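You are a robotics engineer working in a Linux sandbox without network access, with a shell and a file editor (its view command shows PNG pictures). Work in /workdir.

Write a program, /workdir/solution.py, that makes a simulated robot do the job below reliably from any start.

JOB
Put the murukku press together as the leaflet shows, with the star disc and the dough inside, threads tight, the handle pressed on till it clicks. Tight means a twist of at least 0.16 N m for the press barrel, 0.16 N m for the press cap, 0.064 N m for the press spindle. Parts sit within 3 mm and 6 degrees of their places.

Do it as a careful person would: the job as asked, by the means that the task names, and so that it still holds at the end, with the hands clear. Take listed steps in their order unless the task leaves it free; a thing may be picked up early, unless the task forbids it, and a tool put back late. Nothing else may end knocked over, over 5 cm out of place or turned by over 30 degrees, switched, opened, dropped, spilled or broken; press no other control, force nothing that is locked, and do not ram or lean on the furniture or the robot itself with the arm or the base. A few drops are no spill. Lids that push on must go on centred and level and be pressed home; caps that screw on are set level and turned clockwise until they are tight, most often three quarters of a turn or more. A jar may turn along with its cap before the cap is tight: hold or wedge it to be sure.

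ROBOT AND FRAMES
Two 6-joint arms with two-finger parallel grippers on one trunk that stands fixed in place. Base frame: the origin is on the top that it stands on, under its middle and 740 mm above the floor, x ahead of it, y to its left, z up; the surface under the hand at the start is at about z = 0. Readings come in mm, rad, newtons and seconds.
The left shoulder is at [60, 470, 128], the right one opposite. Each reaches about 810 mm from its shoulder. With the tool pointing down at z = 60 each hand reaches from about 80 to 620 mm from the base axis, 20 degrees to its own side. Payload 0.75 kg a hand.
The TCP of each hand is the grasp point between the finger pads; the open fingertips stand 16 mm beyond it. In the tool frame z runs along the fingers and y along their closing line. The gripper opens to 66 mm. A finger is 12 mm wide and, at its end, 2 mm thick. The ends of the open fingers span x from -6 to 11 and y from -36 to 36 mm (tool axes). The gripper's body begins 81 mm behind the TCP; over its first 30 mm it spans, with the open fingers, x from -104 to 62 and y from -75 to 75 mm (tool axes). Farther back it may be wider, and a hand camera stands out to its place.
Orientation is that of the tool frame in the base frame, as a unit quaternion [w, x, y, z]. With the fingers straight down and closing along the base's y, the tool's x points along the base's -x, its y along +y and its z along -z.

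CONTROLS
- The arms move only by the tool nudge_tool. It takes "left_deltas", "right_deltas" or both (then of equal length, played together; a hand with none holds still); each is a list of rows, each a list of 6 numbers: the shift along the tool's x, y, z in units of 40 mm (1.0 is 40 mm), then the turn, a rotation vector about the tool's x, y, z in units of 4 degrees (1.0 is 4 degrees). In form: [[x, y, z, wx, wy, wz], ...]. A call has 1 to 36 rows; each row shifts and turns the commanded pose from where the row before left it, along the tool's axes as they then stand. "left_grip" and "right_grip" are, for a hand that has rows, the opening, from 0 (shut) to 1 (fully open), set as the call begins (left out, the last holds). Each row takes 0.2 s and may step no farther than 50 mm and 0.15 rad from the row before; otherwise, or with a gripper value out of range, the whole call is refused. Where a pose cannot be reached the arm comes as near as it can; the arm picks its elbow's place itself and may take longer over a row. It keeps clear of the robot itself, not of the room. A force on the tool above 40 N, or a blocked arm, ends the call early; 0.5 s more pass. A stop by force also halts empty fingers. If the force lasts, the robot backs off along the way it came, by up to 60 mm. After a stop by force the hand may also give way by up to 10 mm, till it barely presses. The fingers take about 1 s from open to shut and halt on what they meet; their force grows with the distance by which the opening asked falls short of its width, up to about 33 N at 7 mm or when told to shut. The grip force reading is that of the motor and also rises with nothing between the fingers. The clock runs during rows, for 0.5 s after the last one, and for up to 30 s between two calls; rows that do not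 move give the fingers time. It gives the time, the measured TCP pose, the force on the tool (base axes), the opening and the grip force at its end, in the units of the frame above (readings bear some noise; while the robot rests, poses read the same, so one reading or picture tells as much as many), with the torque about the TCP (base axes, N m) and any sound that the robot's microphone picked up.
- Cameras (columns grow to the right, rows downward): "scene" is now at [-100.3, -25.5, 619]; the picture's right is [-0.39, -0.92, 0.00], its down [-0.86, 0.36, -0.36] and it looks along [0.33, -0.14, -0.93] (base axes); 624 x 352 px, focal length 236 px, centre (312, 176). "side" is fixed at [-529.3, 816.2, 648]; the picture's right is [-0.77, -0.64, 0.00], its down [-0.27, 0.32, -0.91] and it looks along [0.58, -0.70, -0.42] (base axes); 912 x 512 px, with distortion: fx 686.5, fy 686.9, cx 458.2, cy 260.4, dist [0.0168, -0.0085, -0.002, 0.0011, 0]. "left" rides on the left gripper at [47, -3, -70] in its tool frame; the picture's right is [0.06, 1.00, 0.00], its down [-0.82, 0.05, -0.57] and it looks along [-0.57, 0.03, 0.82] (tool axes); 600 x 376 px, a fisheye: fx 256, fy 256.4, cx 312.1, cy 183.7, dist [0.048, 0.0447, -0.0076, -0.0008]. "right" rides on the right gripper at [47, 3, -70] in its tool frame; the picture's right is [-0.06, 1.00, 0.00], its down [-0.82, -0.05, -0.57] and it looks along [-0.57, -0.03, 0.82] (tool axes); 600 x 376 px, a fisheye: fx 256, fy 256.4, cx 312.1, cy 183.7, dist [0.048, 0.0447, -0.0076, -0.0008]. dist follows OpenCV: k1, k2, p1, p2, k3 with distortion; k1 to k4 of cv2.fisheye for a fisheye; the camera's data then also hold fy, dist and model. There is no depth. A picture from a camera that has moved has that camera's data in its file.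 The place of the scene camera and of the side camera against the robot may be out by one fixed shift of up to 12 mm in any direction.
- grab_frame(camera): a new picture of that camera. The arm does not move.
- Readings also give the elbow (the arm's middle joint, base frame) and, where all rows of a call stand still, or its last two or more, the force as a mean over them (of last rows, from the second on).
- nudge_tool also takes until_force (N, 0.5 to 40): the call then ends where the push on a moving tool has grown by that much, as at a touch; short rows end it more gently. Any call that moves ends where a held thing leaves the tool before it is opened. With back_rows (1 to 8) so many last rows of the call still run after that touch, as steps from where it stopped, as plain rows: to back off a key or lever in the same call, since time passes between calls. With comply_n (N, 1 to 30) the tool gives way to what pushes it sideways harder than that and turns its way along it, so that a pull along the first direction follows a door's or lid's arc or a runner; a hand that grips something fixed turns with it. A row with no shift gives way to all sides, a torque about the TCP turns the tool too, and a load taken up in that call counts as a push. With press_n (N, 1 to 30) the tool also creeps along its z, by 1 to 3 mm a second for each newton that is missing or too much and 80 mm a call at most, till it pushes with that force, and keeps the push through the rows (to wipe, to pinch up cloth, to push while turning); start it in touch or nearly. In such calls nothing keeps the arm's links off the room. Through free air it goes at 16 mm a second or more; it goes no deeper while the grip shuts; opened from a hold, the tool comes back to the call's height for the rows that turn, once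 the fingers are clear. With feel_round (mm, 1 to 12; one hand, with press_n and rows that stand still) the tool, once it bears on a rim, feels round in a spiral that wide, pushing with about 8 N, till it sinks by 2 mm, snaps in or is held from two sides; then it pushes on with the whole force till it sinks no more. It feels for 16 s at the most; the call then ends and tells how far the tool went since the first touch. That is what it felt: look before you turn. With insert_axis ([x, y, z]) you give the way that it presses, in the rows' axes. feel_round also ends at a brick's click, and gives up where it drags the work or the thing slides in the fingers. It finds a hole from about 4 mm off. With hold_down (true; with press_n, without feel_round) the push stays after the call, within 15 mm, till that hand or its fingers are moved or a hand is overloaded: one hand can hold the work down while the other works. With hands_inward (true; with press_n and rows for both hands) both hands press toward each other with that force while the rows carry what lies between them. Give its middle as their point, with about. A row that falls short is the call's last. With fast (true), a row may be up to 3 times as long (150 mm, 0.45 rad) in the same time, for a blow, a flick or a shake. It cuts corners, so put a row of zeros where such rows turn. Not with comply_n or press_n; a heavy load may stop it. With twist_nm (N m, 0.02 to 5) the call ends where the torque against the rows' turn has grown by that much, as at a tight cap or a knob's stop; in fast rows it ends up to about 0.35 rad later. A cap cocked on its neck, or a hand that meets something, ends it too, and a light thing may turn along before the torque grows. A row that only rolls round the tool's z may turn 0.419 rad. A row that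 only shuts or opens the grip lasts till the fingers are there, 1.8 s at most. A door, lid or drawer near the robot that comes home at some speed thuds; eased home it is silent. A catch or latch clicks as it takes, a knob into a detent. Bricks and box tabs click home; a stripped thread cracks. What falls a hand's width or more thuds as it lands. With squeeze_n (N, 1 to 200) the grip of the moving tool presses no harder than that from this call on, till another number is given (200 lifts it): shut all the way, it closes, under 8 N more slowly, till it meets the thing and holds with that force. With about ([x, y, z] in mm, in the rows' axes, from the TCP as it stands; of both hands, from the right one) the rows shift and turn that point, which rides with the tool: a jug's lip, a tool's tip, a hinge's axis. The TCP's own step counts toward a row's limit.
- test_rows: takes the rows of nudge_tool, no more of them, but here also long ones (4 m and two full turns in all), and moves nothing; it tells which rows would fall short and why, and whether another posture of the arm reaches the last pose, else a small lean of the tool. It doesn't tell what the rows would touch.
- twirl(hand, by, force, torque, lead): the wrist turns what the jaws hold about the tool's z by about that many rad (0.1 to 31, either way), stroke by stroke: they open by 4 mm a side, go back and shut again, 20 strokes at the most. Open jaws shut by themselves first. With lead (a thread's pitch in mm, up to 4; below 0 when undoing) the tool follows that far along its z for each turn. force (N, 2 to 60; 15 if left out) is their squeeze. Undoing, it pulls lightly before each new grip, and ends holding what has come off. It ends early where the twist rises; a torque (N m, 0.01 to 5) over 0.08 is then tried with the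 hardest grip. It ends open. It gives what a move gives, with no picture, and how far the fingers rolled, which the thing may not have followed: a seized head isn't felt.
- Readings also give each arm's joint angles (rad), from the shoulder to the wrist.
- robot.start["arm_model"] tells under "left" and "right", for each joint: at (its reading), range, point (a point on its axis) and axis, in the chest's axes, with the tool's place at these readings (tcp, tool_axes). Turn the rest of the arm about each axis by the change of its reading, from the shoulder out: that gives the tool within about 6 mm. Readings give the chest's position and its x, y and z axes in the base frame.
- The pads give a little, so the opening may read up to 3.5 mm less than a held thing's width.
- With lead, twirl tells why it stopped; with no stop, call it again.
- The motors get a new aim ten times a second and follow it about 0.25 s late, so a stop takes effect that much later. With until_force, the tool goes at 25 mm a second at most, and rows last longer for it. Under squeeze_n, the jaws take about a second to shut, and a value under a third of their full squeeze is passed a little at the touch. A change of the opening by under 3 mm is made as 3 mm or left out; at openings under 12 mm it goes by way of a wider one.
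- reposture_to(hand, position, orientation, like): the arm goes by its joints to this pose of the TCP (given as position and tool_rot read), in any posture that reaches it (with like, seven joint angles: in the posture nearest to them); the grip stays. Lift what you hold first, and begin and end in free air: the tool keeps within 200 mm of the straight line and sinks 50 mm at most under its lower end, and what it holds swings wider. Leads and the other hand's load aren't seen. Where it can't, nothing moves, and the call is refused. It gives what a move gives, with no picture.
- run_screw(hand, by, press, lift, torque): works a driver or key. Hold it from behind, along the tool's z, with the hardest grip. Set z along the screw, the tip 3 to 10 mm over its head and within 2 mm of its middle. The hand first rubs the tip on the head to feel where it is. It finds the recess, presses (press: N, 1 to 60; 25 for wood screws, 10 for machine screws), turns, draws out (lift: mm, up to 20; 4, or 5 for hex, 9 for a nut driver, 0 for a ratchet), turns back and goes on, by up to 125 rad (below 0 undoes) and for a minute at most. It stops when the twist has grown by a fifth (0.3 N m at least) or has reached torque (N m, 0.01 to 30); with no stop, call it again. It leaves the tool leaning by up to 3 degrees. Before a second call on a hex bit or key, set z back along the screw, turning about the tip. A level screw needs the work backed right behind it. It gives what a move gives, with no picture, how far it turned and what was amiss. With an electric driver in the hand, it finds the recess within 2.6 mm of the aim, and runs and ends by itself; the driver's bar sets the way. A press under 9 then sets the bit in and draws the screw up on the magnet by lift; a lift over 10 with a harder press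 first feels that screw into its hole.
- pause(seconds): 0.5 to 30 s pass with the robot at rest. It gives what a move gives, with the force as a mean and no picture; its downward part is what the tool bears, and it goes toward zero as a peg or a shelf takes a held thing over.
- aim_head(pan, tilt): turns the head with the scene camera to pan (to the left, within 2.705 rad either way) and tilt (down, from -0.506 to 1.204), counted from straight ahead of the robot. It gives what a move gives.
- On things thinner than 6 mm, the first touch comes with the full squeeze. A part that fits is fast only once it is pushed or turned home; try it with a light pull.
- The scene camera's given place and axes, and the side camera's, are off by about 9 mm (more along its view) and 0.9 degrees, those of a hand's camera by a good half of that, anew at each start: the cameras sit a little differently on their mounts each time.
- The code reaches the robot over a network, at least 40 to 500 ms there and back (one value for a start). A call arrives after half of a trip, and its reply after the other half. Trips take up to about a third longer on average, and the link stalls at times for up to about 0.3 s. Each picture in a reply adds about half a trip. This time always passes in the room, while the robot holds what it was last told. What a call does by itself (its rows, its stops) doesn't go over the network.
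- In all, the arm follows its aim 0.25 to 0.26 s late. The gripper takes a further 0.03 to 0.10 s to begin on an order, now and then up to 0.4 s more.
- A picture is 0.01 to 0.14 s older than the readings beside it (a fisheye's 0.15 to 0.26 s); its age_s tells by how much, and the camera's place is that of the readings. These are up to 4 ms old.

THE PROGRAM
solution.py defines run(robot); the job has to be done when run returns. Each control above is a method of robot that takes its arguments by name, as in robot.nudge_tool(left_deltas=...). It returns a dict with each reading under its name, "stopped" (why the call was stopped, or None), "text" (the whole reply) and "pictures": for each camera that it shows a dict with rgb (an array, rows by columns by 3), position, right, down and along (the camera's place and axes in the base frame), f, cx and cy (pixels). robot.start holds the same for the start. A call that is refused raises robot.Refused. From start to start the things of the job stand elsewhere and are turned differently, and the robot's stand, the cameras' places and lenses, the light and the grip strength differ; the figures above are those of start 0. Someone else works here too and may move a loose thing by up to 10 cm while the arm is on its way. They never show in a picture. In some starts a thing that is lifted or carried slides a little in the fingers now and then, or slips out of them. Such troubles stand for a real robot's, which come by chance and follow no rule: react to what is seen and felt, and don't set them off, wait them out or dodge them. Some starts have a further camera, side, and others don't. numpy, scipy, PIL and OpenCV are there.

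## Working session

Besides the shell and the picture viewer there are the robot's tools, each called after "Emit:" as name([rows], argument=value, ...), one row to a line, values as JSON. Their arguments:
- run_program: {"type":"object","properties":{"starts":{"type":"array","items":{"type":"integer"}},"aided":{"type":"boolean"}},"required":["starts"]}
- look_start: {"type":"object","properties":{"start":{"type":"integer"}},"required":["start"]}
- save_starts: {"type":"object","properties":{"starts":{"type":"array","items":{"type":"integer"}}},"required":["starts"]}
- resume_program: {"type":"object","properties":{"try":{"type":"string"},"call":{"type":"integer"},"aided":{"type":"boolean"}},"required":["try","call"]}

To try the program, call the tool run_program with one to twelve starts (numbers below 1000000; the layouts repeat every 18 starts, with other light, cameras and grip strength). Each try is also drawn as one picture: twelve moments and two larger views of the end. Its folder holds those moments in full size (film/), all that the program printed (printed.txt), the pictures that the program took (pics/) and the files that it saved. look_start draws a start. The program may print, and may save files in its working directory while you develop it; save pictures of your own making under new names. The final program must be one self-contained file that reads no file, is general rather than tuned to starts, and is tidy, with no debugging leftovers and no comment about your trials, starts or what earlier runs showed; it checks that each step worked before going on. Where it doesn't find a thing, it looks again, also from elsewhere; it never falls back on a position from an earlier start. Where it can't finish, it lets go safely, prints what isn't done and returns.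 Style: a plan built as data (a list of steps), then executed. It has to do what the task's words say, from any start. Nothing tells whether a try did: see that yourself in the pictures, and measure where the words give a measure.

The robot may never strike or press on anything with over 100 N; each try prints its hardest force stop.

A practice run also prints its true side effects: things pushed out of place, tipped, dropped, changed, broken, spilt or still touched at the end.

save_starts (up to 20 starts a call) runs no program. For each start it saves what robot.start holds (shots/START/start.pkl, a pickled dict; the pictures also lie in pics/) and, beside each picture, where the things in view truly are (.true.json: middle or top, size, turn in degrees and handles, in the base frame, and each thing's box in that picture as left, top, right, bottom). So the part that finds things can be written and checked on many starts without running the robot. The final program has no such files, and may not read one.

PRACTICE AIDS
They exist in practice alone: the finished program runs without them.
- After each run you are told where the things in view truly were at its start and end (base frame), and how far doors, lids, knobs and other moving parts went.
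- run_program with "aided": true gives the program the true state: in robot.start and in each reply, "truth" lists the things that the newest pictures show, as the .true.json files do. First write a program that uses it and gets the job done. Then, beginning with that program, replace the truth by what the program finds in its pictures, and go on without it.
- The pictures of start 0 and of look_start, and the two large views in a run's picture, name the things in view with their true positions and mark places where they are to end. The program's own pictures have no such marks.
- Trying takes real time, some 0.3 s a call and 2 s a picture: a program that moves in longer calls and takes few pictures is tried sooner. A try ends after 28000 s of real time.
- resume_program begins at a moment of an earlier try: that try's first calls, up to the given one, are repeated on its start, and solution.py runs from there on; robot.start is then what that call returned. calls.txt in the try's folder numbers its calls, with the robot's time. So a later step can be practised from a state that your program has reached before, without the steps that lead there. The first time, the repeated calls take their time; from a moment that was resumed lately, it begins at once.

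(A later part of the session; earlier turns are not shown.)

```bash
cd /workdir && cat src/30_shapes.py src/40_belief.py
```

```text
# ---------------------------------------------------------------------------------------------
# The things: origin at the middle of the underside, z along the axis
# ---------------------------------------------------------------------------------------------

def rim(radius, z, hole=False, frame=Pose()):
    """A circular edge. Outlines give points and tangents that have the material on their left."""
    def outline(eye, spacing):
        points = circle(radius, z, int(np.clip(2 * np.pi * radius / spacing, 10, 80)))
        tangents = unit(np.cross(EZ, points)) * np.sign(frame.local(eye)[2] - z) * (-1 if hole else 1)
        return frame @ points, tangents @ frame.R.T
    return outline


def wall(radius, low, high, frame=Pose(), flare=0.0):
    """The two side lines of a cylinder as the eye sees them; flare widens it toward its high end."""
    def outline(eye, spacing):
        eye = frame.local(eye)
        away, abreast = np.hypot(*eye[:2]), radius + flare * (eye[2] - low) / (high - low)
        if away < 1.25 * abs(abreast):
            return np.zeros((0, 3)), np.zeros((0, 3))
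        seen = (high - low) * away / norm(eye - (low + high) / 2 * EZ)
        count = int(np.clip(seen / spacing, 1, 25))
        shares = (np.arange(count)[:, None] + 0.5) / count
        points, tangents = [], []
        for side in (1, -1):
            out = heading(np.arctan2(eye[1], eye[0]) + side * np.arccos(abreast / away))
            along = flare * out + (high - low) * EZ
            points.append(radius * out + low * EZ + shares * along)
            tangents.append(np.tile(side * unit(along), (count, 1)))
        return frame @ np.vstack(points), np.vstack(tangents) @ frame.R.T
    return outline


def line(a, b):
    a, b = np.array(a, float), np.array(b, float)

    def outline(eye, spacing):
        count = int(np.clip(norm(b - a) / spacing / 1.3, 2, 25))
        return a + np.outer((np.arange(count) + 0.5) / count, b - a), np.tile(unit(b - a), (count, 1))
    return outline


def chain(*corners):
    return [line(a, b) for a, b in zip(corners, corners[1:])]


def half_turned(corners):
    return [(-x, -y, z) for x, y, z in corners]


class Shape:
    """Solids hide and obstruct, outlines are fitted to edges, patches are matched by colour.

    Patches off the solids tell what lies round the thing where it rests, which is in the pose
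    given by rest, turned about the vertical. It looks the same again after a turn by period.
    """

    def __init__(self, height, solids, outlines=(), patches=(), period=None, rest=Pose()):
        self.height, self.solids, self.outlines, self.period, self.rest = height, solids, outlines, period, rest
        self.middle = height / 2 * EZ
        self.patches = [(material, np.vstack(points)) for material, *points in patches]
        self.own = [patch for patch in self.patches if self.distance(patch[1]).mean() < 1.5]

    def cuts(self, a, b, skin=0.3):
        return np.any([solid.cuts(a, b, skin) for solid in self.solids], axis=0)

    def distance(self, points):
        return np.min([solid.distance(points) for solid in self.solids], axis=0)

    def surface(self):
        return np.vstack([solid.surface() for solid in self.solids])

    def bounds(self):
        return self.surface.min(0) - 4, self.surface.max(0) + 4

    def swing(self, pose):
        """Steps, in its own axes, that shift it along the table's axes and turn it about them at its middle."""
        return twists(self.middle, pose.R.T)

    def gap(self, points, far=40):
        """Least distance of the points from the shape, up to far."""
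        near = points[((points > self.bounds[0] - far) & (points < self.bounds[1] + far)).all(1)]
        return self.distance(near).min(initial=far) if len(near) else far


class Squashed(Shape):
    """A soft thing's shape, narrowed along its y."""

    def __init__(self, shape, ratio):
        self.scale = np.array([1, ratio, 1])
        super().__init__(shape.height, shape.solids, [functools.partial(self._outline, o) for o in shape.outlines],
                         [(material, points * self.scale) for material, points in shape.own])

    def _outline(self, outline, eye, spacing):
        points, tangents = outline(eye / self.scale, spacing)
        return points * self.scale, unit(tangents * self.scale)

    def cuts(self, a, b, skin=0.3):
        return super().cuts(a / self.scale, b / self.scale, skin)


def board(length, extras=()):
    x, y = length / 2, 40
    corners = [(x, y), (-x, y), (-x, -y), (x, -y), (x, y)]
    along = np.linspace(8 - x, x - 8, 9)
    return Shape(
        10, [Box((-x, -y, 0), (x, y, 10)), *extras],
        [edge for z in (0, 10) for edge in chain(*[c + (z,) for c in corners])],
        [("wood", lattice(along, [-33, 33], [10])),
         ("wood", lattice([6 - x, x - 6], [-30, -22, 22, 30], [10])),
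         ("table", lattice(along, [-50, 50], [3])),
         ("table", lattice([-x - 10, x + 10], [-25, 0, 25], [3]))], period=np.pi)


WING_TOP = [(33, -4, 15), (54, -4, 24), (62, -4, 20), (62, 4, 20), (54, 4, 24), (33, 4, 15)]
WING_SLOPE = Pose((54, 0, 24), rot(-23.2 * DEG * EY))
BAR = [Pose((0, 0, 23.4), rot(turn * DEG * EY)) for turn in (90, -90)]
SOCKET = Pose((-75, 0, 12))
PEG = Tube(0, 3.5, 10, 22, Pose((40, 0, 0)))
LEAFLET_FACE = Pose((0, 0, 0), rot(31 * DEG * EY))

SHAPES = {
    "ring": Shape(
        15,
        [Tube(25.4, 30, 0, 12), Tube(28, 30, 12, 15), Tube(17.5, 30, 0, 4)]
        + [solid for turn in (Pose(), upright((0, 0, 0), np.pi)) for solid in (
            Box((30, -4, 0), (62, 4, 14), turn), Box((-25, -4, -10), (0, 4, 0), turn @ WING_SLOPE),
            Box((48, -4, 0), (62, 4, 20), turn))],
        [rim(30, 15), rim(30, 0), rim(17.5, 4, hole=True), wall(30, 1, 14),
         *chain(*WING_TOP), *chain(*half_turned(WING_TOP))],
        [("brass", circle(21, 4.4, 12), circle(28.8, 15.4), circle(30.4, 8)),
         ("brass", [(s * x, 0, z) for s in (1, -1) for x, z in ((38, 18), (45, 21), (52, 24), (57, 23))]),
         ("table|brass", circle(9, 2, 8)),
         ("table", lattice([-48, 48], [-16, 16], [8]), lattice([-16, 0, 16], [-39, 39], [6]))], period=np.pi),
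    "disc": Shape(
        3, [Tube(0, 24.5, 0, 3)], [rim(24.5, 3), rim(24.5, 0)],
        [("yellow", circle(14, 3, 10), circle(20.5, 3)), ("table|wood|grey|dark", circle(30, 1))]),
    "barrel": Shape(
        105, [Tube(23.2, 25, 0, 91), Tube(23.2, 24.3, 91, 105)],
        [rim(23.2, 105.2, hole=True), rim(24.3, 105.3), wall(25.1, 10, 88), rim(25, 0)],
        [("dark", circle(8, 105, 8), circle(17, 105, 14)), ("lit", circle(24, 105.4, 24)),
         ("cool", circle(24, 105.4)), ("lit", circle(33, 105))]),
    "dough": Shape(
        70, [Tube(0, 18.7, 4, 66), Tube(0, 14.9, 0, 70)],
        [rim(18.7, 66), rim(14.9, 70.3), rim(18.7, 4), wall(18.8, 5, 64)],
        [("dough", circle(6, 70.4, 6), circle(12, 70.4, 12)), ("dough|wood", circle(19.1, 45), circle(19.1, 20)),
         ("bright", circle(9, 72, 10)), ("cool", circle(27, 66), circle(30, 6))]),
    "piston": Shape(
        31, [Tube(0, 21, 0, 18), Tube(0, 7, 18, 31)], [rim(21, 18), rim(21, 0), wall(21, 1, 17), rim(7, 31)],
        [("red", circle(11, 18.4, 8), circle(17, 18.4, 14)), ("cool", circle(27, 15))]),
    "cap": Shape(
        26, [Tube(25.5, 28.5, 0, 15), Tube(4.5, 28.5, 12, 15), Tube(4.5, 10, 15, 23), Tube(7, 10, 23, 26)],
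        [rim(28.5, 15), rim(28.8, 0), wall(28.8, 1, 14), rim(10, 26), rim(7, 26, hole=True)],
        [("brass", circle(24, 15.4)), ("brass", circle(14, 15.4, 12)), ("table|dark", circle(36, 12))]),
    "spindle": Shape(
        101, [Tube(0, 3.3, 0, 72.4), Tube(0, 10.8, 72.4, 87.2), Tube(0, 4, 87.2, 97), Tube(0, 2.7, 97, 101)],
        [rim(10.8, 87.2), rim(10.8, 72.4), wall(11, 73, 86), wall(3.3, 3, 70), wall(4.1, 88, 96), rim(2.7, 101),
         rim(3.1, -0.1)],
        [("grey", circle(6.5, 87.6, 8), circle(9, 87.6, 12)), ("table|wood|brass", circle(15.5, 84))]),
    "handle": Shape(
        32, [Tube(0, 8.8, 0, 16)] + [solid for half in BAR for solid in (
            Tube(0, 7.4, 0, 50, half), Tube(0, 8.4, 0, 6, half), Tube(0, 8.5, 42, 50, half), Tube(0, 6, 50, 55, half))],
        [rim(8.9, 0), wall(8.9, 1, 11)] + [outline for half in BAR for outline in (
            wall(8.9, 0, 20, half, -1.6), wall(7.3, 20, 50, half, 1.6), wall(8.9, 50, 55, half, -2.9),
            rim(6, 55, frame=half))],
        [("brown", lattice(np.linspace(-36, 36, 7), [-3, 3], [32.4])),
         ("brown", lattice([-50, -46, 46, 50], [-2, 2], [32.4])),
         ("table|wood|grey", lattice([-44, -28, 28, 44], [-15, 15], [24])),
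         ("table|wood|grey", lattice([-63, 63], [-3, 3], [24]))], period=np.pi),
    "saucer": Shape(12, [Tube(0, 44, 0, 5), Tube(44, 54, 7, 8.5), Tube(54, 61.1, 10.5, 12)], [rim(61.1, 12)],
                    [("grey", circle(44, 9), circle(55, 12.4)), ("table", circle(69, 10))]),
    "disc holder": board(250, [Tube(0, 12, 10, 26, Pose((x, 0, 0))) for x in (-83, 0, 83)]
                         + [Tube(0, 24.5, 26, 28.5, Pose((x, 0, 0))) for x in (-83, 83)]),
    "spindle holder": board(220, [Tube(4.5, 14, -2, 26, SOCKET), PEG]),
    "leaflet": Shape(
        0, [Box((0, -210, 0), (5, 210, 310), LEAFLET_FACE), Box((0, -210, 0), (190, 210, 4))], [],
        [("white", LEAFLET_FACE @ lattice([-1], np.linspace(-196, 196, 11), [14])),
         ("table", lattice([-14], np.linspace(-196, 196, 11), [0])),
         ("white", LEAFLET_FACE @ lattice([-1], [-196, 196], [14, 40, 70, 100])),
         ("table|dark", LEAFLET_FACE @ lattice([-1], [-228, 228], [10, 30, 55, 80]))], period=2 * np.pi),
}


class Toppled(Shape):
    """A part in a pose that it may land in. Its patches are what shows of it, and round it, from above."""

    def __init__(self, shape, turn, material, marks=()):
        turn = rot(np.array(turn) * DEG)
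        low, high = (shape.surface @ turn.T).min(0), (shape.surface @ turn.T).max(0)
        rest = Pose(-np.r_[(low + high)[:2] / 2, low[2]], turn)
        xs, ys = (np.arange(-int(size / 2) - 10, size / 2 + 10) for size in (high - low)[:2])
        points = lattice(xs, ys, [0])
        for step in 2.0 ** np.arange(6, -1, -1):
            probes = points + step * EZ
            points[shape.cuts(rest.local(probes), rest.local(probes + 200 * EZ), 0), 2] += step
        covered = (points[:, 2] > 0).astype(np.uint8).reshape(len(xs), len(ys))
        depth, away = (cv2.distanceTransform(mask, cv2.DIST_L2, 3).ravel() for mask in (covered, 1 - covered))
        points[:, 2] = np.where(depth > 0, points[:, 2] + 1.2, (high - low)[2] / 2)
        random = np.random.default_rng(0)
        patches = [(kind, rest.local(random.permutation(points[chosen & (side * points[:, 0] > 0)])[:24]))
                   for kind, chosen in ((material, depth > 2), ("~" + material, (away > 6) & (away < 9)))
                   for side in (1, -1)]
        super().__init__(shape.height, shape.solids, [*shape.outlines, *marks], patches, 2 * np.pi, rest)


WING_BOTTOM = [(31, 4, 0), (62, 4, 0), (62, -4, 0), (31, -4, 0)]
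BARREL_MARKS = [rim(25.1, 7.5), rim(24.5, 97)]
BARREL_GROOVES = 70.5, 89.5     # they tell its upper end from its lower one
CAP_MARKS = [rim(25.5, -0.2, hole=True), rim(4.5, 11.7, hole=True)]
LANDINGS = {
    "ring": [((0, 180, 0), "brass", [rim(17.5, -0.2, hole=True), *chain(*WING_BOTTOM), *chain(*half_turned(WING_BOTTOM))])],
    "disc": [((0, 70, 0), "brass")],
    "barrel": [((0, 90, 0), "steel", BARREL_MARKS)],
    "dough": [((0, 90, 0), "dough")],
    "piston": [((0, turn, 0), "red") for turn in (90, 137)],
    "cap": [((0, turn, 0), "brass", CAP_MARKS) for turn in (90, 150, 180)],
    "spindle": [((0, 85, 0), "steel")],
    "handle": [((90, 0, 0), "brown|brass")],
}


@functools.lru_cache(maxsize=None)
def toppled(name):
    return [Toppled(SHAPES[name], *landing) for landing in LANDINGS.get(name, ())]


# Corners of one finger at opening 0 (tool axes): tip, tip's far corner, far edge, outer edge.
TIP, FAR_TIP, FAR_EDGE, OUTER_EDGE = np.array(
    [(8.71, 0.42, 16.32), (-1.03, -0.13, 14.94), (-23.29, 6.1, -45.35), (16.5, 20.21, -25.38)])


def both_fingers(points, width):
    return [(points + width / 2 * EY) * (1, side, 1) for side in (1, -1)]


def open_fingers(width):
    """The fingers as the camera on the same hand sees them."""
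    corners = TIP + 0.7 * (OUTER_EDGE - TIP), TIP, FAR_TIP, FAR_TIP + 0.75 * (FAR_EDGE - FAR_TIP)
    one, other = both_fingers(np.array(corners), width)
    inside = np.vstack([np.linspace(TIP + (-4, 1, -6), FAR_EDGE + (4, 2, 12), 10),
                        np.linspace(TIP + (0, 1, -10), OUTER_EDGE + (-2, -5, 10), 8)])
    beside = np.vstack([np.linspace(FAR_TIP + (-3, -3, 0), FAR_EDGE + (0, -6, 15), 10),
                        np.linspace(TIP + (0, 3, 3), OUTER_EDGE + (-1, -2, 14), 8)])
    return Shape(0, [Box((0, 0, -90), (1, 1, -89))], chain(*one) + chain(*other[::-1]),
                 [("dark", *both_fingers(inside, width)), ("lit", *both_fingers(beside, width))])


def finger_outlines(width):
    corners = np.array([TIP, OUTER_EDGE + (1, -3, 3), (22, 50, -22), (22, 55, -60), (-30, 60, -66),
                        (-30, 7, -66), FAR_EDGE, FAR_TIP, TIP])
    return both_fingers(np.vstack([np.linspace(a, b, 10) for a, b in zip(corners, corners[1:])]), width)


@functools.lru_cache(maxsize=None)
def hand_shape(width):
    """The gripper in the tool's axes."""
    def finger(x0, x1, y0, y1, z0, z1):
        return [Box((x0, width / 2 + y0, z0), (x1, width / 2 + y1, z1)),
                Box((x0, -width / 2 - y1, z0), (x1, -width / 2 - y0, z1))]
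    return Shape(0, finger(-5, 11, 0, 6, 2, 16) + finger(-10, 14, 0, 13, -12, 2) + finger(-16, 17, 0, 21, -27, -12)
                 + finger(-24, 20, 4, 32, -50, -27) + finger(-27, 20, 6, 42, -81, -50)
                 + [Box((-35, -75, -112), (25, 75, -81)), Box((-110, -22, -145), (-20, 22, -95)),
                    Box((25, -16, -100), (62, 16, -64)), Box((-32, -34, -235), (32, 34, -112))])


ARM_BASE = Shape(0, [Tube(0, 105, 0, 25), Tube(0, 75, 0, 230), Box((-200, -65, 0), (0, 65, 75))])
MAST = Shape(0, [Tube(0, 50, 0, 44), Tube(0, 38, 44, 105),
                 Box((-19, -19, -10), (19, 19, 520), Pose((-15, 0, 105), rot(-18.2 * DEG * EY)))])
# ---------------------------------------------------------------------------------------------
# Estimation
# ---------------------------------------------------------------------------------------------

def spread(across, height=None, tilt=0.0, yaw=None):
    """Standard deviations of a pose, from mm and degrees."""
    height, yaw = across if height is None else height, tilt if yaw is None else yaw
    return np.array([across, across, height, tilt * DEG, tilt * DEG, yaw * DEG])


class Belief:
    """Mean and covariance of all that is estimated. It also serves as the frame of the table."""

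    pose = Pose()

    def __init__(self):
        self.x, self.P = np.zeros(0), np.zeros((0, 0))

    def add(self, sigma):
        self.x = np.r_[self.x, np.zeros(len(sigma))]
        self.P = block_diag(self.P, np.diag(np.square(sigma)))
        return slice(len(self.x) - len(sigma), len(self.x))

    def jacobian(self):
        return np.zeros((6, len(self.x)))

    def update(self, evidence, prior=None):
        """Kalman step from a prior; each item is (Jacobian, information, gradient) at the present mean."""
        x, P = prior or (self.x, self.P)
        information, pull = np.zeros_like(P), np.zeros_like(x)
        for J, N, gradient in evidence:
            information += J.T @ N @ J
            pull += J.T @ (N @ J @ (self.x - x) - gradient)
        P = np.linalg.solve(np.eye(len(x)) + P @ information, P)
        self.x, self.P = x + P @ pull, (P + P.T) / 2


class Frame:
    """An estimated pose: a small correction of a base pose, in the axes of a parent frame."""

    def __init__(self, belief, base=None, sigma=np.zeros(6), parent=None):
        self.belief, self.block = belief, belief.add(sigma)
        self.base, self.parent = base, parent or belief

    @property
    def own(self):
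        return self.base.moved(self.belief.x[self.block])

    @property
    def pose(self):
        return self.parent.pose @ self.own

    def jacobian(self):
        J, parent = self.parent.jacobian(), self.parent.pose
        J[:, self.block] += twists(parent @ self.own.p, parent.R)
        return J

    def relative(self, other):
        """Jacobian of this frame's motion against another, in this frame's axes."""
        pose = self.pose
        return np.linalg.solve(twists(pose.p, pose.R), self.jacobian() - other.jacobian())

    def fade(self, keep, sigma):
        belief = self.belief
        belief.x[self.block] *= keep
        belief.P[self.block] *= keep
        belief.P[:, self.block] *= keep
        belief.P[self.block, self.block] += np.diag(np.square(sigma))

    def put(self, base, sigma, parent=None):
        self.base, self.parent = base, parent or self.belief
        self.fade(0, sigma)

    def loosen(self, sigma, about=(0, 0, 0)):
        """Add doubt in this frame's axes; the turns are about its point given by about."""
        self.doubt(twists(np.array(about, float)) * sigma)

    def doubt(self, steps):
        """Add independent doubts, one for each column of steps in this frame's axes."""
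        G = np.kron(np.eye(2), self.own.R) @ steps
        self.belief.P[self.block, self.block] += G @ G.T

    def attach(self, parent):
        """Hang this frame on another one without changing what is known of it."""
        belief, pose = self.belief, self.pose
        F = np.eye(len(belief.x))
        F[self.block] = np.linalg.solve(twists(pose.p, parent.pose.R), self.jacobian() - parent.jacobian())
        belief.P = F @ belief.P @ F.T
        belief.x[self.block] = 0
        self.base, self.parent = parent.pose.inv() @ pose, parent

    def observe(self, other, pose, steps):
        """Take in that this frame has the given pose in the other, but for doubts given as for doubt."""
        error = (other.pose @ pose).step_to(self.pose).reshape(2, 3) @ self.pose.R
        N = np.linalg.inv(steps @ steps.T)
        self.belief.update([(self.relative(other), N, N @ error.ravel())])


class Thing(Frame):
    def __init__(self, belief, name, shape):
        super().__init__(belief)
        self.name, self.shape = name, shape
        self.as_found = True    # what lies round it still looks as its shape tells
        self.enclosed = False   # shut away in the press
        self.missed = False     # the last picture of its place did not show it
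        self.fallen = False     # it may lie anyhow

    @property
    def top(self):
        return self.pose @ (self.shape.height * EZ)

    @property
    def middle(self):
        return self.pose @ self.shape.middle

    def unsettle(self, across, turn=0):
        """Add the doubt that it may have been pushed along the table."""
        self.fade(1, spread(across, 0, 0, turn * bool(self.shape.period)))


class Sight:
    """What one picture should show of one thing. Points are in the thing's axes."""

    def __init__(self, thing, picture, camera, blockers, shape=None, pose=None):
        self.thing, self.picture, self.camera = thing, picture, camera
        shape, pose = shape or thing.shape, pose or thing.pose
        self.view = camera.pose.inv() @ pose
        eye = self.view.inv().p
        self.pixel = norm(eye - shape.middle) / picture.focal[0]
        outlines = [outline(eye, 3 * self.pixel) for outline in shape.outlines] + [(np.zeros((0, 3)),) * 2]
        X, T = (np.vstack(part) for part in zip(*outlines))
        patches = shape.patches if thing.as_found else shape.own
        points = np.vstack([X] + [p for _, p in patches])
        seen = picture.shows(picture.project(self.view @ points))
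        if seen.any():
            seen &= ~shape.cuts(points, eye[None])
            # What lies round a toppled thing tells nothing where another thing shows behind it.
            around = np.concatenate([np.zeros(len(X), bool)] + [np.full(len(p), m.startswith("~")) for m, p in patches])
            for other, at in blockers:
                if other is not shape:
                    into = at.inv() @ pose
                    ends, start = into @ points, (into @ eye)[None]
                    seen &= ~other.cuts(ends, start, 5 if thing.fallen else 0.3)
                    if around.any():
                        seen &= ~(around & other.cuts(ends + 60 * unit(ends - start), start))
        seen_X, *seen_patches = np.split(seen, np.cumsum([len(X)] + [len(p) for _, p in patches])[:-1])
        self.patches = [(m, p[s]) for (m, p), s in zip(patches, seen_patches) if s.sum() >= 3]
        self.coverage = np.concatenate(seen_patches[:max(len(shape.own), 1)]).mean()
        outward = unit(np.cross(X - eye, T)) * self.pixel
        free = [~shape.cuts(2 * (X + d * outward) - eye, eye[None], 0) for d in (0.8, 3, -3)]
        seen_X &= free[0] | ~(free[1] | free[2])
        self.X, self.T = X[seen_X], T[seen_X]
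        self.fitting = 0.0

    @property
    def telling(self):
        return self.coverage > 0.25 and len(self.X) >= 10 and bool(self.patches)

    def _pixels(self, points, steps):
        turns = self.view.R @ Rotation.from_rotvec(steps[:, 3:]).as_matrix()
        return self.picture.project(points @ turns.transpose(0, 2, 1) + (self.view @ steps[:, :3])[:, None])

    def colour_match(self, steps):
        """From 0 to 1, for each of some steps away from the expected pose."""
        picture = self.picture
        shares = [picture.sample(picture.material(material), self._pixels(points, steps)).mean(1)
                  for material, points in self.patches] or [np.zeros(len(steps))]
        return np.exp(np.log(0.05 + 0.95 * np.array(shares)).mean(0))

    def edge_match(self, steps, blur=1):
        if len(self.X) < 8:
            return np.zeros(len(steps))
        some = slice(None, None, 1 + len(self.X) // 70)
        x, y = self.picture.across(self.view @ self.X[some], self.T[some] @ self.view.R.T)[2].T
        grain = self.picture.sample(self.picture.grain(blur), self._pixels(self.X[some], steps))
        return np.clip(grain[..., 0] * (x * x - y * y) + grain[..., 1] * 2 * x * y, -0.2, 1).mean(1)

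    def search(self, covariance):
        """The step within a covariance that matches best, by ever closer sampling, and its match."""
        random = np.random.default_rng(0)
        values, axes = np.linalg.eigh(covariance)
        root = (axes * np.sqrt(np.maximum(values, 0))).T
        probes = self.patches[0][1]
        width = norm(norm(self._pixels(probes, root) - self._pixels(probes, 0 * root)).mean(1))
        best, scale = np.zeros((1, 6)), 1.4
        while True:
            count = 900 if scale > 1 else 300
            draws = best[random.integers(len(best), size=count)] + scale * random.normal(size=(count, 6))
            draws = np.vstack([best, draws])
            blur = 1 if scale * width < 5 else 2 if scale * width < 12 else 4
            merit = (self.colour_match(draws @ root) + self.edge_match(draws @ root, blur)
                     - 0.006 * (draws ** 2).sum(1))
            best = draws[np.argsort(-merit)[:12]]
            if scale * width < 1.2:
                step = best[:1] @ root
                return step[0], (self.colour_match(step) + self.edge_match(step))[0]
            scale *= 0.55

    def _evidence(self, X, planes, weights, soft=np.inf):
        view = self.camera.pose.inv() @ self.thing.pose
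        points, normals = view @ X, planes @ view.R
        gain = self.picture.focal[0] / norm(points)
        miss = (planes * points).sum(1) * gain
        weights = weights / (1 + (miss / soft) ** 2) ** 2
        A = np.c_[normals * gain[:, None], np.cross(X, normals) * gain[:, None], np.ones(len(X))]
        N, gradient = A.T @ (A * weights[:, None]), A.T @ (miss * weights)
        # Flaws of the shape and the edges' bias limit what a single picture can tell.
        limit = np.eye(7) + N * np.r_[spread(0.15 * self.pixel + 0.05, tilt=0.3), 0.3] ** 2
        N, gradient = np.linalg.solve(limit, N), np.linalg.solve(limit, gradient)
        return (self.thing.relative(self.camera), N[:6, :6], gradient[:6]), miss

    def rough_evidence(self, step):
        """That the thing shows, within a few pixels, as it would after this step."""
        X = np.vstack([self.X, self.patches[0][1]])
        X = X[np.linspace(0, len(X) - 1, 12).astype(int)]
        rays = self.view @ (Pose().moved(step) @ X)
        planes = np.vstack([unit(np.cross(rays, axis)) for axis in (EX, EY)])
        return self._evidence(np.vstack([X, X]), planes, np.full(len(planes), 1 / 9))[0]

    def edge_evidence(self, reach):
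        self.view = self.camera.pose.inv() @ self.thing.pose
        planes, weights = self.picture.edges(self.view @ self.X, self.T @ self.view.R.T, reach)
        evidence, miss = self._evidence(self.X, planes, weights, soft=0.7 * reach)
        self.fitting = np.mean((abs(miss) < 1) * weights)
        return evidence
```

```bash
cd /workdir && cat src/50_world.py
```

```text
class Links:
    """The chain of one arm, with estimated errors of its joint readings and of its base."""

    JOINTS = [0, 1, 3, 4, 5, 6]
    CRANK = 0.196   # the line from shoulder to elbow leans so far when the shoulder reads 0

    def __init__(self, belief, model, chest):
        self.belief = belief
        self.block = belief.add(np.r_[np.array([1.5, 0.9, 0.9, 3, 2.2, 2.4]) * DEG, 6, 6, 6])
        self.zero, self.limits, points, axes = (np.array(model[key])[self.JOINTS]
                                                for key in ("at", "range", "point", "axis"))
        self.points, self.axes = points + chest, unit(axes)
        self.tool = Pose(model["tcp"] + chest, Rotation.from_matrix(np.transpose(model["tool_axes"])).as_matrix())
        self.clockwise = np.sign(self.axes[5] @ self.tool.R[:, 2])
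        self.read = self.zero

    @property
    def offsets(self):
        return self.belief.x[self.block][:6]

    @property
    def shift(self):
        return self.belief.x[self.block][6:]

    def forward(self, angles):
        """The tool's pose, and a point on each joint's axis, and the axes, without any errors."""
        link, points, axes = Pose(), [], []
        for point, axis, angle in zip(self.points, self.axes, angles - self.zero):
            points.append(link @ point)
            axes.append(link.R @ axis)
            turn = rot(axis * angle)
            link = link @ Pose(point - turn @ point, turn)
        return link @ self.tool, np.array(points), np.array(axes)

    def rates(self, angles):
        tool, points, axes = self.forward(angles)
        return tool, np.vstack([np.cross(axes, tool.p - points).T, axes.T])

    def guess(self, pose):
        """Rough joint angles for a pose, with the elbow up; None if it is out of reach."""
        shoulder, elbow, wrist = self.points[[1, 2, 4]]
        dx, dy, dz = way = pose @ self.tool.local(wrist) - shoulder
        a, b, c = norm(np.array([elbow - shoulder, wrist - elbow, way]))
        if not abs(a - b) < c < a + b:
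            return None
        slope = np.arctan2(np.hypot(dx, dy), dz)
        upper = slope - np.arccos((a * a + c * c - b * b) / (2 * a * c)) - self.CRANK
        fore = slope + np.arccos((b * b + c * c - a * a) / (2 * b * c))
        angles = np.array([np.arctan2(dy, dx) * self.axes[0, 2], upper, fore - upper, 0, 0, 0])
        R = self.forward(angles)[0].R.T @ pose.R
        angles[3:] = (self.clockwise * np.arctan2(R[1, 2], R[0, 2]), np.arccos(np.clip(R[2, 2], -1, 1)),
                      self.clockwise * np.arctan2(R[2, 1], -R[2, 0]))
        return angles

    def inverse(self, pose, angles):
        """Joint angles for a pose, near to the given ones; None if it is out of reach."""
        weights = np.repeat([1, 200], 3)
        for _ in range(40):
            tool, J = self.rates(angles)
            J, miss = J * weights[:, None], tool.step_to(pose) * weights
            if norm(miss) < 0.003:
                return angles
            step = np.linalg.solve(J.T @ J + np.eye(6), J.T @ miss)
            angles = angles + step / max(1, abs(step).max() / 0.5)
        return None

    @property
    def pose(self):
        return self.forward(self.read + self.offsets)[0].shifted(self.shift)

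    def jacobian(self):
        _, points, axes = self.forward(self.read + self.offsets)
        J = self.belief.jacobian()
        J[:, self.block] = np.c_[np.vstack([np.cross(points + self.shift, axes).T, axes.T]), np.eye(6, 3)]
        return J

    def body(self, angles):
        """Base, upper arm and forearm as solids in the base frame."""
        points = self.forward(angles)[1] + self.shift
        solids = [Tube(0, 105, 0, 25, Pose(points[0] * (1, 1, 0))), Tube(0, 70, 0, 150, Pose(points[0] * (1, 1, 0)))]
        for a, b, radius in ((points[1], points[2], 40), (points[2], points[4], 40),
                             (0.4 * points[2] + 0.6 * points[4], points[4], 54)):
            turn = Rotation.align_vectors([b - a], [EZ])[0].as_matrix()
            solids.append(Tube(0, radius, -20, norm(b - a) + 20, Pose(a, turn)))
        return Shape(0, solids)


class Hand(Frame):
    """The tool's true frame. Its own correction is the play that differs from pose to pose."""

    PLAY = spread(0.9, tilt=0.25)

    def __init__(self, belief, side, start):
        self.side = side
        self.links = Links(belief, start["arm_model"][side], np.array(start["chest position"]))
        super().__init__(belief, Pose(), self.PLAY, self.links)
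        self.held, self.held_width = None, 0.0
        self.take_readings(start)
        mount = self.links.forward(self.links.read)[0].inv() @ Picture(side, start["pictures"][side]).given
        self.camera = Frame(belief, mount, spread(5, tilt=0.6), self)
        self.fingers = Thing(belief, "fingers", None)
        self.fingers.put(Pose(), spread(0.15), self)
        self.camera_checked = False

    @property
    def lost_hold(self):
        return self.held is not None and self.width < self.held_width - 5

    def hold(self, thing):
        thing.attach(self)
        tilt = 3 if thing.fallen else 0.7
        thing.loosen(spread(1, 0.5, tilt, 2 * bool(thing.shape.period)), about=thing.own.inv().p)
        self.held, self.held_width, thing.as_found, thing.fallen = thing, self.width, False, False
        if thing.name == "dough":
            thing.base = thing.base @ upright((0, 0, 0), wrap(thing.own.inv().yaw, np.pi))
            thing.shape = Squashed(thing.shape, self.width / 37.8)

    def release(self):
        thing, self.held = self.held, None
        thing.shape = SHAPES[thing.name]
        return thing

    def take_readings(self, reply):
        links = self.links
        w, x, y, z = reply[self.side + "_tool_rot"]
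        read = Pose(reply[self.side + "_position"], Rotation.from_quat([x, y, z, w]).as_matrix())
        angles = np.array(reply[self.side + "_joint angles"])[links.JOINTS]
        # The position is given more finely than the joint angles.
        tool, J = links.rates(angles)
        weights = np.repeat([1 / 0.08, 1 / 0.0008], 3)
        J, miss = J * weights[:, None], tool.step_to(read) * weights
        angles = angles + np.linalg.solve(J.T @ J + np.eye(6) / 0.0004 ** 2, J.T @ miss)
        keep = np.exp(-max(norm(angles - links.read) - 0.003, 0) / 0.6)
        self.fade(keep, self.PLAY * np.sqrt(1 - keep ** 2))
        links.read, self.width = angles, reply[self.side + "_width"]


class World:
    """Where everything is, as far as the pictures tell."""

    MATCH, DISCOVERY, SURE, FITTING = 0.8, 1.15, 1.35, 0.35
    SUPPORTS = "saucer", "disc holder", "spindle holder"
    STANDS_ON = {"disc": ("disc holder", 26, 100), "handle": ("spindle holder", 12, 50), "dough": (None, 5, 480)}

    def __init__(self, start):
        self.belief = Belief()
        self.hands = {side: Hand(self.belief, side, start) for side in SIDE}
        self.scene = Frame(self.belief, Picture("scene", start["pictures"]["scene"]).given, spread(12, tilt=0.9))
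        self.things = {name: Thing(self.belief, name, shape) for name, shape in SHAPES.items()}
        self.table_colours = {}
        self.heard = ""

    def __getitem__(self, name):
        return self.things[name]

    def known(self):
        return [thing for thing in self.things.values() if thing.base]

    def camera(self, picture):
        return self.scene if picture.camera == "scene" else self.hands[picture.camera].camera

    def blockers(self, picture, but=()):
        blockers = [(thing.shape, thing.pose) for thing in self.known() if thing not in but] + [(MAST, Pose())]
        for hand in self.hands.values():
            blockers.append((hand.links.body(hand.links.read + hand.links.offsets), Pose()))
            if hand.side != picture.camera:
                blockers.append((hand_shape(round(hand.width)), hand.pose))
        return blockers

    def group(self, thing):
        """A thing and all that has been put into it."""
        return [thing] + [other for other in self.known() if other.parent is thing]

    def standing(self, but=()):
        but = [*but, *(hand.held for hand in self.hands.values())]
        return [(MAST, Pose())] + [(thing.shape, thing.pose) for thing in self.known() if thing not in but]

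    def ground(self, points):
        """Height of the table, or of the saucer or holder, under each of some points."""
        heights = np.zeros(len(points))
        for support in (self[name] for name in self.SUPPORTS if self[name].base):
            feet = support.pose.local(points) * (1, 1, 0)
            for solid in support.shape.solids:
                if solid is not PEG:
                    under = solid.cuts(feet, feet + 50 * EZ, 0)
                    heights[under] = np.maximum(heights[under], solid.top)
        return heights

    def obstacles(self, hand, but=()):
        """What a hand has to keep clear of."""
        other = self.hands["left" if hand.side == "right" else "right"]
        load = [(other.held.shape, other.held.pose)] if other.held and other.held not in but else []
        return self.standing(but) + load + [
            (hand_shape(round(other.width)), other.pose),
            (other.links.body(other.links.read + other.links.offsets), Pose()),
            (ARM_BASE, Pose(hand.links.points[0] * (1, 1, 0)))]

    def develop(self, camera, data):
        """Make a Picture; a hand's own fingers first tell how its camera sits, then are left out."""
        picture = Picture(camera, data, self.table_colours.get(camera))
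        self.table_colours[camera] = picture.table_colour
        hand = self.hands.get(camera)
        if hand:
            if not hand.camera_checked and hand.width > 64 and not hand.held:
                hand.fingers.shape = open_fingers(hand.width)
                hand.camera_checked = bool(self.fit(picture, [hand.fingers], []))
            for outline in finger_outlines(hand.width + 2 * bool(hand.held)):
                picture.blank(hand.camera.own.local(outline))
        return picture

    def update(self, picture, sought=()):
        """Take in a picture, and follow up what has slid or been moved. Gives the things that it confirms."""
        hand = self.hands.get(picture.camera)
        if hand and hand.held:
            held = hand.held
            sigma = spread(2.5, 5, 3, 5 * bool(held.shape.period))
            self.allow_for(held, picture, lambda: held.loosen(sigma, about=held.own.inv().p))
        things = [thing for thing in self.known() if thing.shape.outlines and not thing.enclosed]
        loose = [thing for thing in things if thing.parent is self.belief]
        for thing in loose:
            if hand is None or any(member in sought for member in self.group(thing)):
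                self.follow(thing, picture)
        things = [thing for thing in things if not (thing.fallen and thing.missed)]
        seen = self.fit(picture, things, self.blockers(picture))
        for thing in loose:
            group = self.group(thing)
            thing.missed = not any(member in seen for member in group) and any(member.missed for member in group)
        return seen

    def matches(self, thing, picture):
        """How well a picture shows a thing and its contents, as far as it should show them."""
        camera, blockers = self.camera(picture), self.blockers(picture)
        sights = [Sight(member, picture, camera, blockers) for member in self.group(thing) if not member.enclosed]
        pairs = [(sight, sight.thing.relative(camera)) for sight in sights if sight.telling]
        return [sight.search(J @ self.belief.P @ J.T)[1] for sight, J in pairs]

    def allow_for(self, thing, picture, loosen):
        """Loosen a thing if it shows clearly better a little off its place. Gives the better match."""
        near, tight = self.matches(thing, picture), self.belief.P.copy()
        if not near:
            return None
        loosen()
        far = self.matches(thing, picture)
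        if np.mean(far) < np.mean(near) + 0.1:
            self.belief.P = tight
        return max(np.mean(near), np.mean(far))

    def follow(self, thing, picture):
        """Seek a thing round its place if it does not show well there."""
        if thing.fallen and thing.missed:
            self.seek_again(thing, picture, 250)
            return
        match = self.allow_for(thing, picture, lambda: thing.unsettle(6, 8))
        if thing.missed if match is None else match < self.SURE:
            self.seek_again(thing, picture, least=(match or 0) + 0.2)

    def fit(self, picture, things, blockers):
        """Correct the belief by the outlines of some things. Gives those that fit."""
        belief, camera = self.belief, self.camera(picture)
        prior = belief.x.copy(), belief.P.copy()
        sights = [Sight(thing, picture, camera, blockers) for thing in things]
        found = []
        for first in sorted(sights, key=lambda sight: -sight.coverage * len(sight.X)):
            thing = first.thing
            sight = Sight(thing, picture, camera, blockers) if first.telling else first
            if sight.telling:
                J = thing.relative(camera)
                step, match = sight.search(J @ belief.P @ J.T)
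                if match > self.MATCH:
                    belief.update([sight.rough_evidence(step)])
                    found.append(thing)
                elif sight.coverage > 0.6:
                    thing.missed = True
        while True:
            sights = [Sight(thing, picture, camera, blockers) for thing in found]
            sights = [sight for sight in sights if len(sight.X) >= 10]
            for reach in (4, 3, 2, 2, 2):
                belief.update([sight.edge_evidence(reach) for sight in sights], prior)
            found = [sight.thing for sight in sights if sight.fitting > self.FITTING]
            if len(found) == len(sights):
                break
        for thing in found:
            thing.missed = False
        return found

    def likely_poses(self, thing, shape, picture, spots):
        """The few poses, resting on some of the spots, whose colours match the picture best."""
        eye, leaflet = self.camera(picture).pose, self["leaflet"]
        patches = shape.patches if thing.as_found else shape.own
        spots = spots[picture.over_table(picture.project(eye.local(spots)))]
        if leaflet.base:
            # What shows against the leaflet may be one of its drawings.
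            behind = 2 * (spots + shape.rest @ shape.middle) - eye.p
            spots = spots[~leaflet.shape.cuts(leaflet.pose.local(behind), leaflet.pose.local(eye.p)[None])]
        if isinstance(shape, Toppled):
            near = picture.project(eye.local(spots[:, None] + circle(18, (shape.rest @ shape.middle)[2], 12)))
            spots = spots[picture.sample(picture.material(patches[0][0]), near).max(1) > 0.5]
            yaws = np.arange(0, 360, 7.5) * DEG
        elif shape.period:
            yaws = np.arange(-90, 90, 7.5) * DEG
        else:
            yaws = [thing.pose.yaw if thing.base else 0.0]
        candidates = []
        for yaw in yaws:
            left, merit, turn = spots, np.zeros(len(spots)), upright((0, 0, 0), yaw) @ shape.rest
            for material, points in patches:
                pixels = picture.project(eye.local(left)[:, None] + (turn @ points[::1 + len(points) // 13]) @ eye.R)
                merit = merit + np.log(0.1 + picture.sample(picture.material(material), pixels).mean(1))
                keep = np.argsort(-merit)[:max(300, (merit > merit.max(initial=-9) - 0.9).sum())]
                left, merit = left[keep], merit[keep]
            candidates += [(m, turn.shifted(p)) for m, p in zip(merit[:150], left)]
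        poses = []
        for _, pose in sorted(candidates, key=lambda candidate: -candidate[0]):
            if len(poses) < 6 and all(norm(pose.p - other.p) > 20 for other in poses):
                poses.append(pose)
        return poses

    def discover(self, thing, picture, centre, reach, height=None, least=0):
        """Seek a thing round a centre, at a given height or on whatever is there. Tells if it was found."""
        camera, group, standing = self.camera(picture), self.group(thing), SHAPES[thing.name]
        blockers = self.blockers(picture, but=group)
        pitch = 6 if norm(standing.patches[0][1]).max() > 80 else 3
        spots = lattice(*[np.arange(c - reach, c + reach, pitch) for c in centre[:2]], [height or 0])
        spots = spots[norm(spots[:, :2] - centre[:2]) < reach]
        if height is None and thing.name not in self.SUPPORTS:
            spots[:, 2] = self.ground(spots)
        for other, at in () if height else blockers:
            spots = spots[other.distance(at.local(spots + 3 * EZ)) > -1]
        shapes = [standing] + (toppled(thing.name) if thing.fallen else [])
        if thing.name == "spindle":
            # It stands nowhere but in its socket, and is too thin to be found from afar.
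            shapes = shapes[1:] if picture.camera in SIDE else []
        candidates = [(shape, pose) for shape in shapes for pose in self.likely_poses(thing, shape, picture, spots)]
        if thing.name == "spindle":
            candidates.append((standing, self["spindle holder"].pose @ SOCKET))
        if thing.fallen and thing.name != "barrel":
            least = max(least, self.SURE)
        best = max(least, self.DISCOVERY if standing.outlines else 0.5), None, None, None
        for shape, pose in candidates:
            match, pose, play = self.try_out(thing, shape, pose, picture, blockers)
            if thing.fallen and match > best[0] - 0.25:
                match, pose, play = self.try_out(thing, shape, pose, picture, blockers)
            match -= 0.04 * (shape is not standing)
            if match > best[0]:
                best = match, shape, pose, play
        _, shape, pose, play = best
        if shape is None:
            return False
        if thing.base and shape.period == np.pi:
            pose = pose @ upright((0, 0, 0), np.pi * round((thing.pose.yaw - pose.yaw) / np.pi))
        if thing.name == "barrel" and shape is not standing:
            pose = max(pose, pose @ Pose(standing.height * EZ, rot(np.pi * EX)), key=lambda end: sum(
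                picture.groove(camera.pose.inv() @ end, 25.3, z) for z in BARREL_GROOVES))
        thing.shape = shape
        thing.put(pose, np.zeros(6))
        thing.doubt(shape.swing(pose) * spread(40, *play, 10 * bool(shape.period)))
        thing.observe(camera, camera.pose.inv() @ pose, shape.swing(pose) * spread(3, 50, 30, 2))
        return True

    def try_out(self, thing, shape, pose, picture, blockers):
        """Match a thing near a pose. Gives the match, the best pose, and the doubt of its height and tilt."""
        play = (3, 0.2) if thing.base and pose.p[2] > shape.rest.p[2] + 1 else (0.3, 0.2)
        if shape is SHAPES["spindle"]:
            play = (0.5, 2.5)
        elif thing.fallen:
            pose, leaning = self.settled(thing, shape, pose)
            play = (2.5, 5) if leaning else play
        contents = [(member.shape, pose @ member.own) for member in self.group(thing)[1:]]
        sight = Sight(thing, picture, self.camera(picture), blockers + contents, shape, pose)
        if sight.coverage < 0.3 or not sight.patches:
            return 0, pose, play
        root = shape.swing(pose) * spread(5, max(play[0], 1), play[1], 6 * bool(shape.period))
        step, match = sight.search(root @ root.T)
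        found = pose @ Pose().moved(step)
        if play[1] < 1:
            found = Pose((*found.p[:2], pose.p[2]), rot((found.step_to(pose)[3:]) * (1, 1, 0)) @ found.R)
        return match - 0.4 * (1 - sight.coverage) * thing.fallen, found, play

    def settled(self, thing, shape, pose):
        """How a thing would come to rest from a pose, and whether it then leans on or touches another."""
        middle, points = pose @ shape.middle, pose @ shape.surface
        ground = self.ground(points)
        if np.ptp(ground[points[:, 2] < points[:, 2].min() + 12]) > 0:
            levers = np.c_[(points - middle)[:, :2], np.ones(len(points))]
            x, y, rise = linprog(EZ, -levers, points[:, 2] - ground, bounds=[(-0.4, 0.4)] * 2 + [(None, None)]).x
            return Pose(middle + rise * EZ, rot((y, -x, 0))) @ pose.shifted(-middle), True
        others = self.standing(self.group(thing))
        return pose, min(other.gap(at.local(points + 4 * EZ)) for other, at in others) < 3.5

    def seek_again(self, thing, picture, reach=130, least=0):
        """Seek a thing round the place where it was last. Tells if its outlines fit a new place."""
        belief, found = self.belief, False
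        state = thing.shape, thing.base, belief.x.copy(), belief.P.copy()
        if self.discover(thing, picture, thing.middle, reach, least=least):
            moved = thing.shape, thing.base, belief.x.copy(), belief.P.copy()
            shown = [member for member in self.group(thing) if not member.enclosed]
            if found := bool(self.fit(picture, shown, self.blockers(picture))):
                state = moved
                for member in shown:
                    member.missed = False
        thing.shape, thing.base, belief.x, belief.P = state
        return found

    def take_stock(self, picture):
        """Seek all things that have not been found yet."""
        for name in ("leaflet", "disc holder", "spindle holder", "ring", "cap", "piston", "barrel", "dough",
                     "saucer", "disc", "handle"):
            support, height, reach = self.STANDS_ON.get(name, (None, 0, 480))
            if self[name].base is None and (support is None or self[support].base):
                self.discover(self[name], picture, self[support].pose.p if support else (180, 0), reach, height)
        holder, handle, spindle = self["spindle holder"], self["handle"], self["spindle"]
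        if spindle.base is None and handle.base:
            # The spindle is too thin to be found from afar; its socket lies opposite the handle.
            if holder.pose.local(handle.pose.p)[0] < 0:
                holder.base = holder.base @ upright((0, 0, 0), np.pi)
            spindle.put(SOCKET, spread(1.5, 0.5, 0.7, 0), holder)
```

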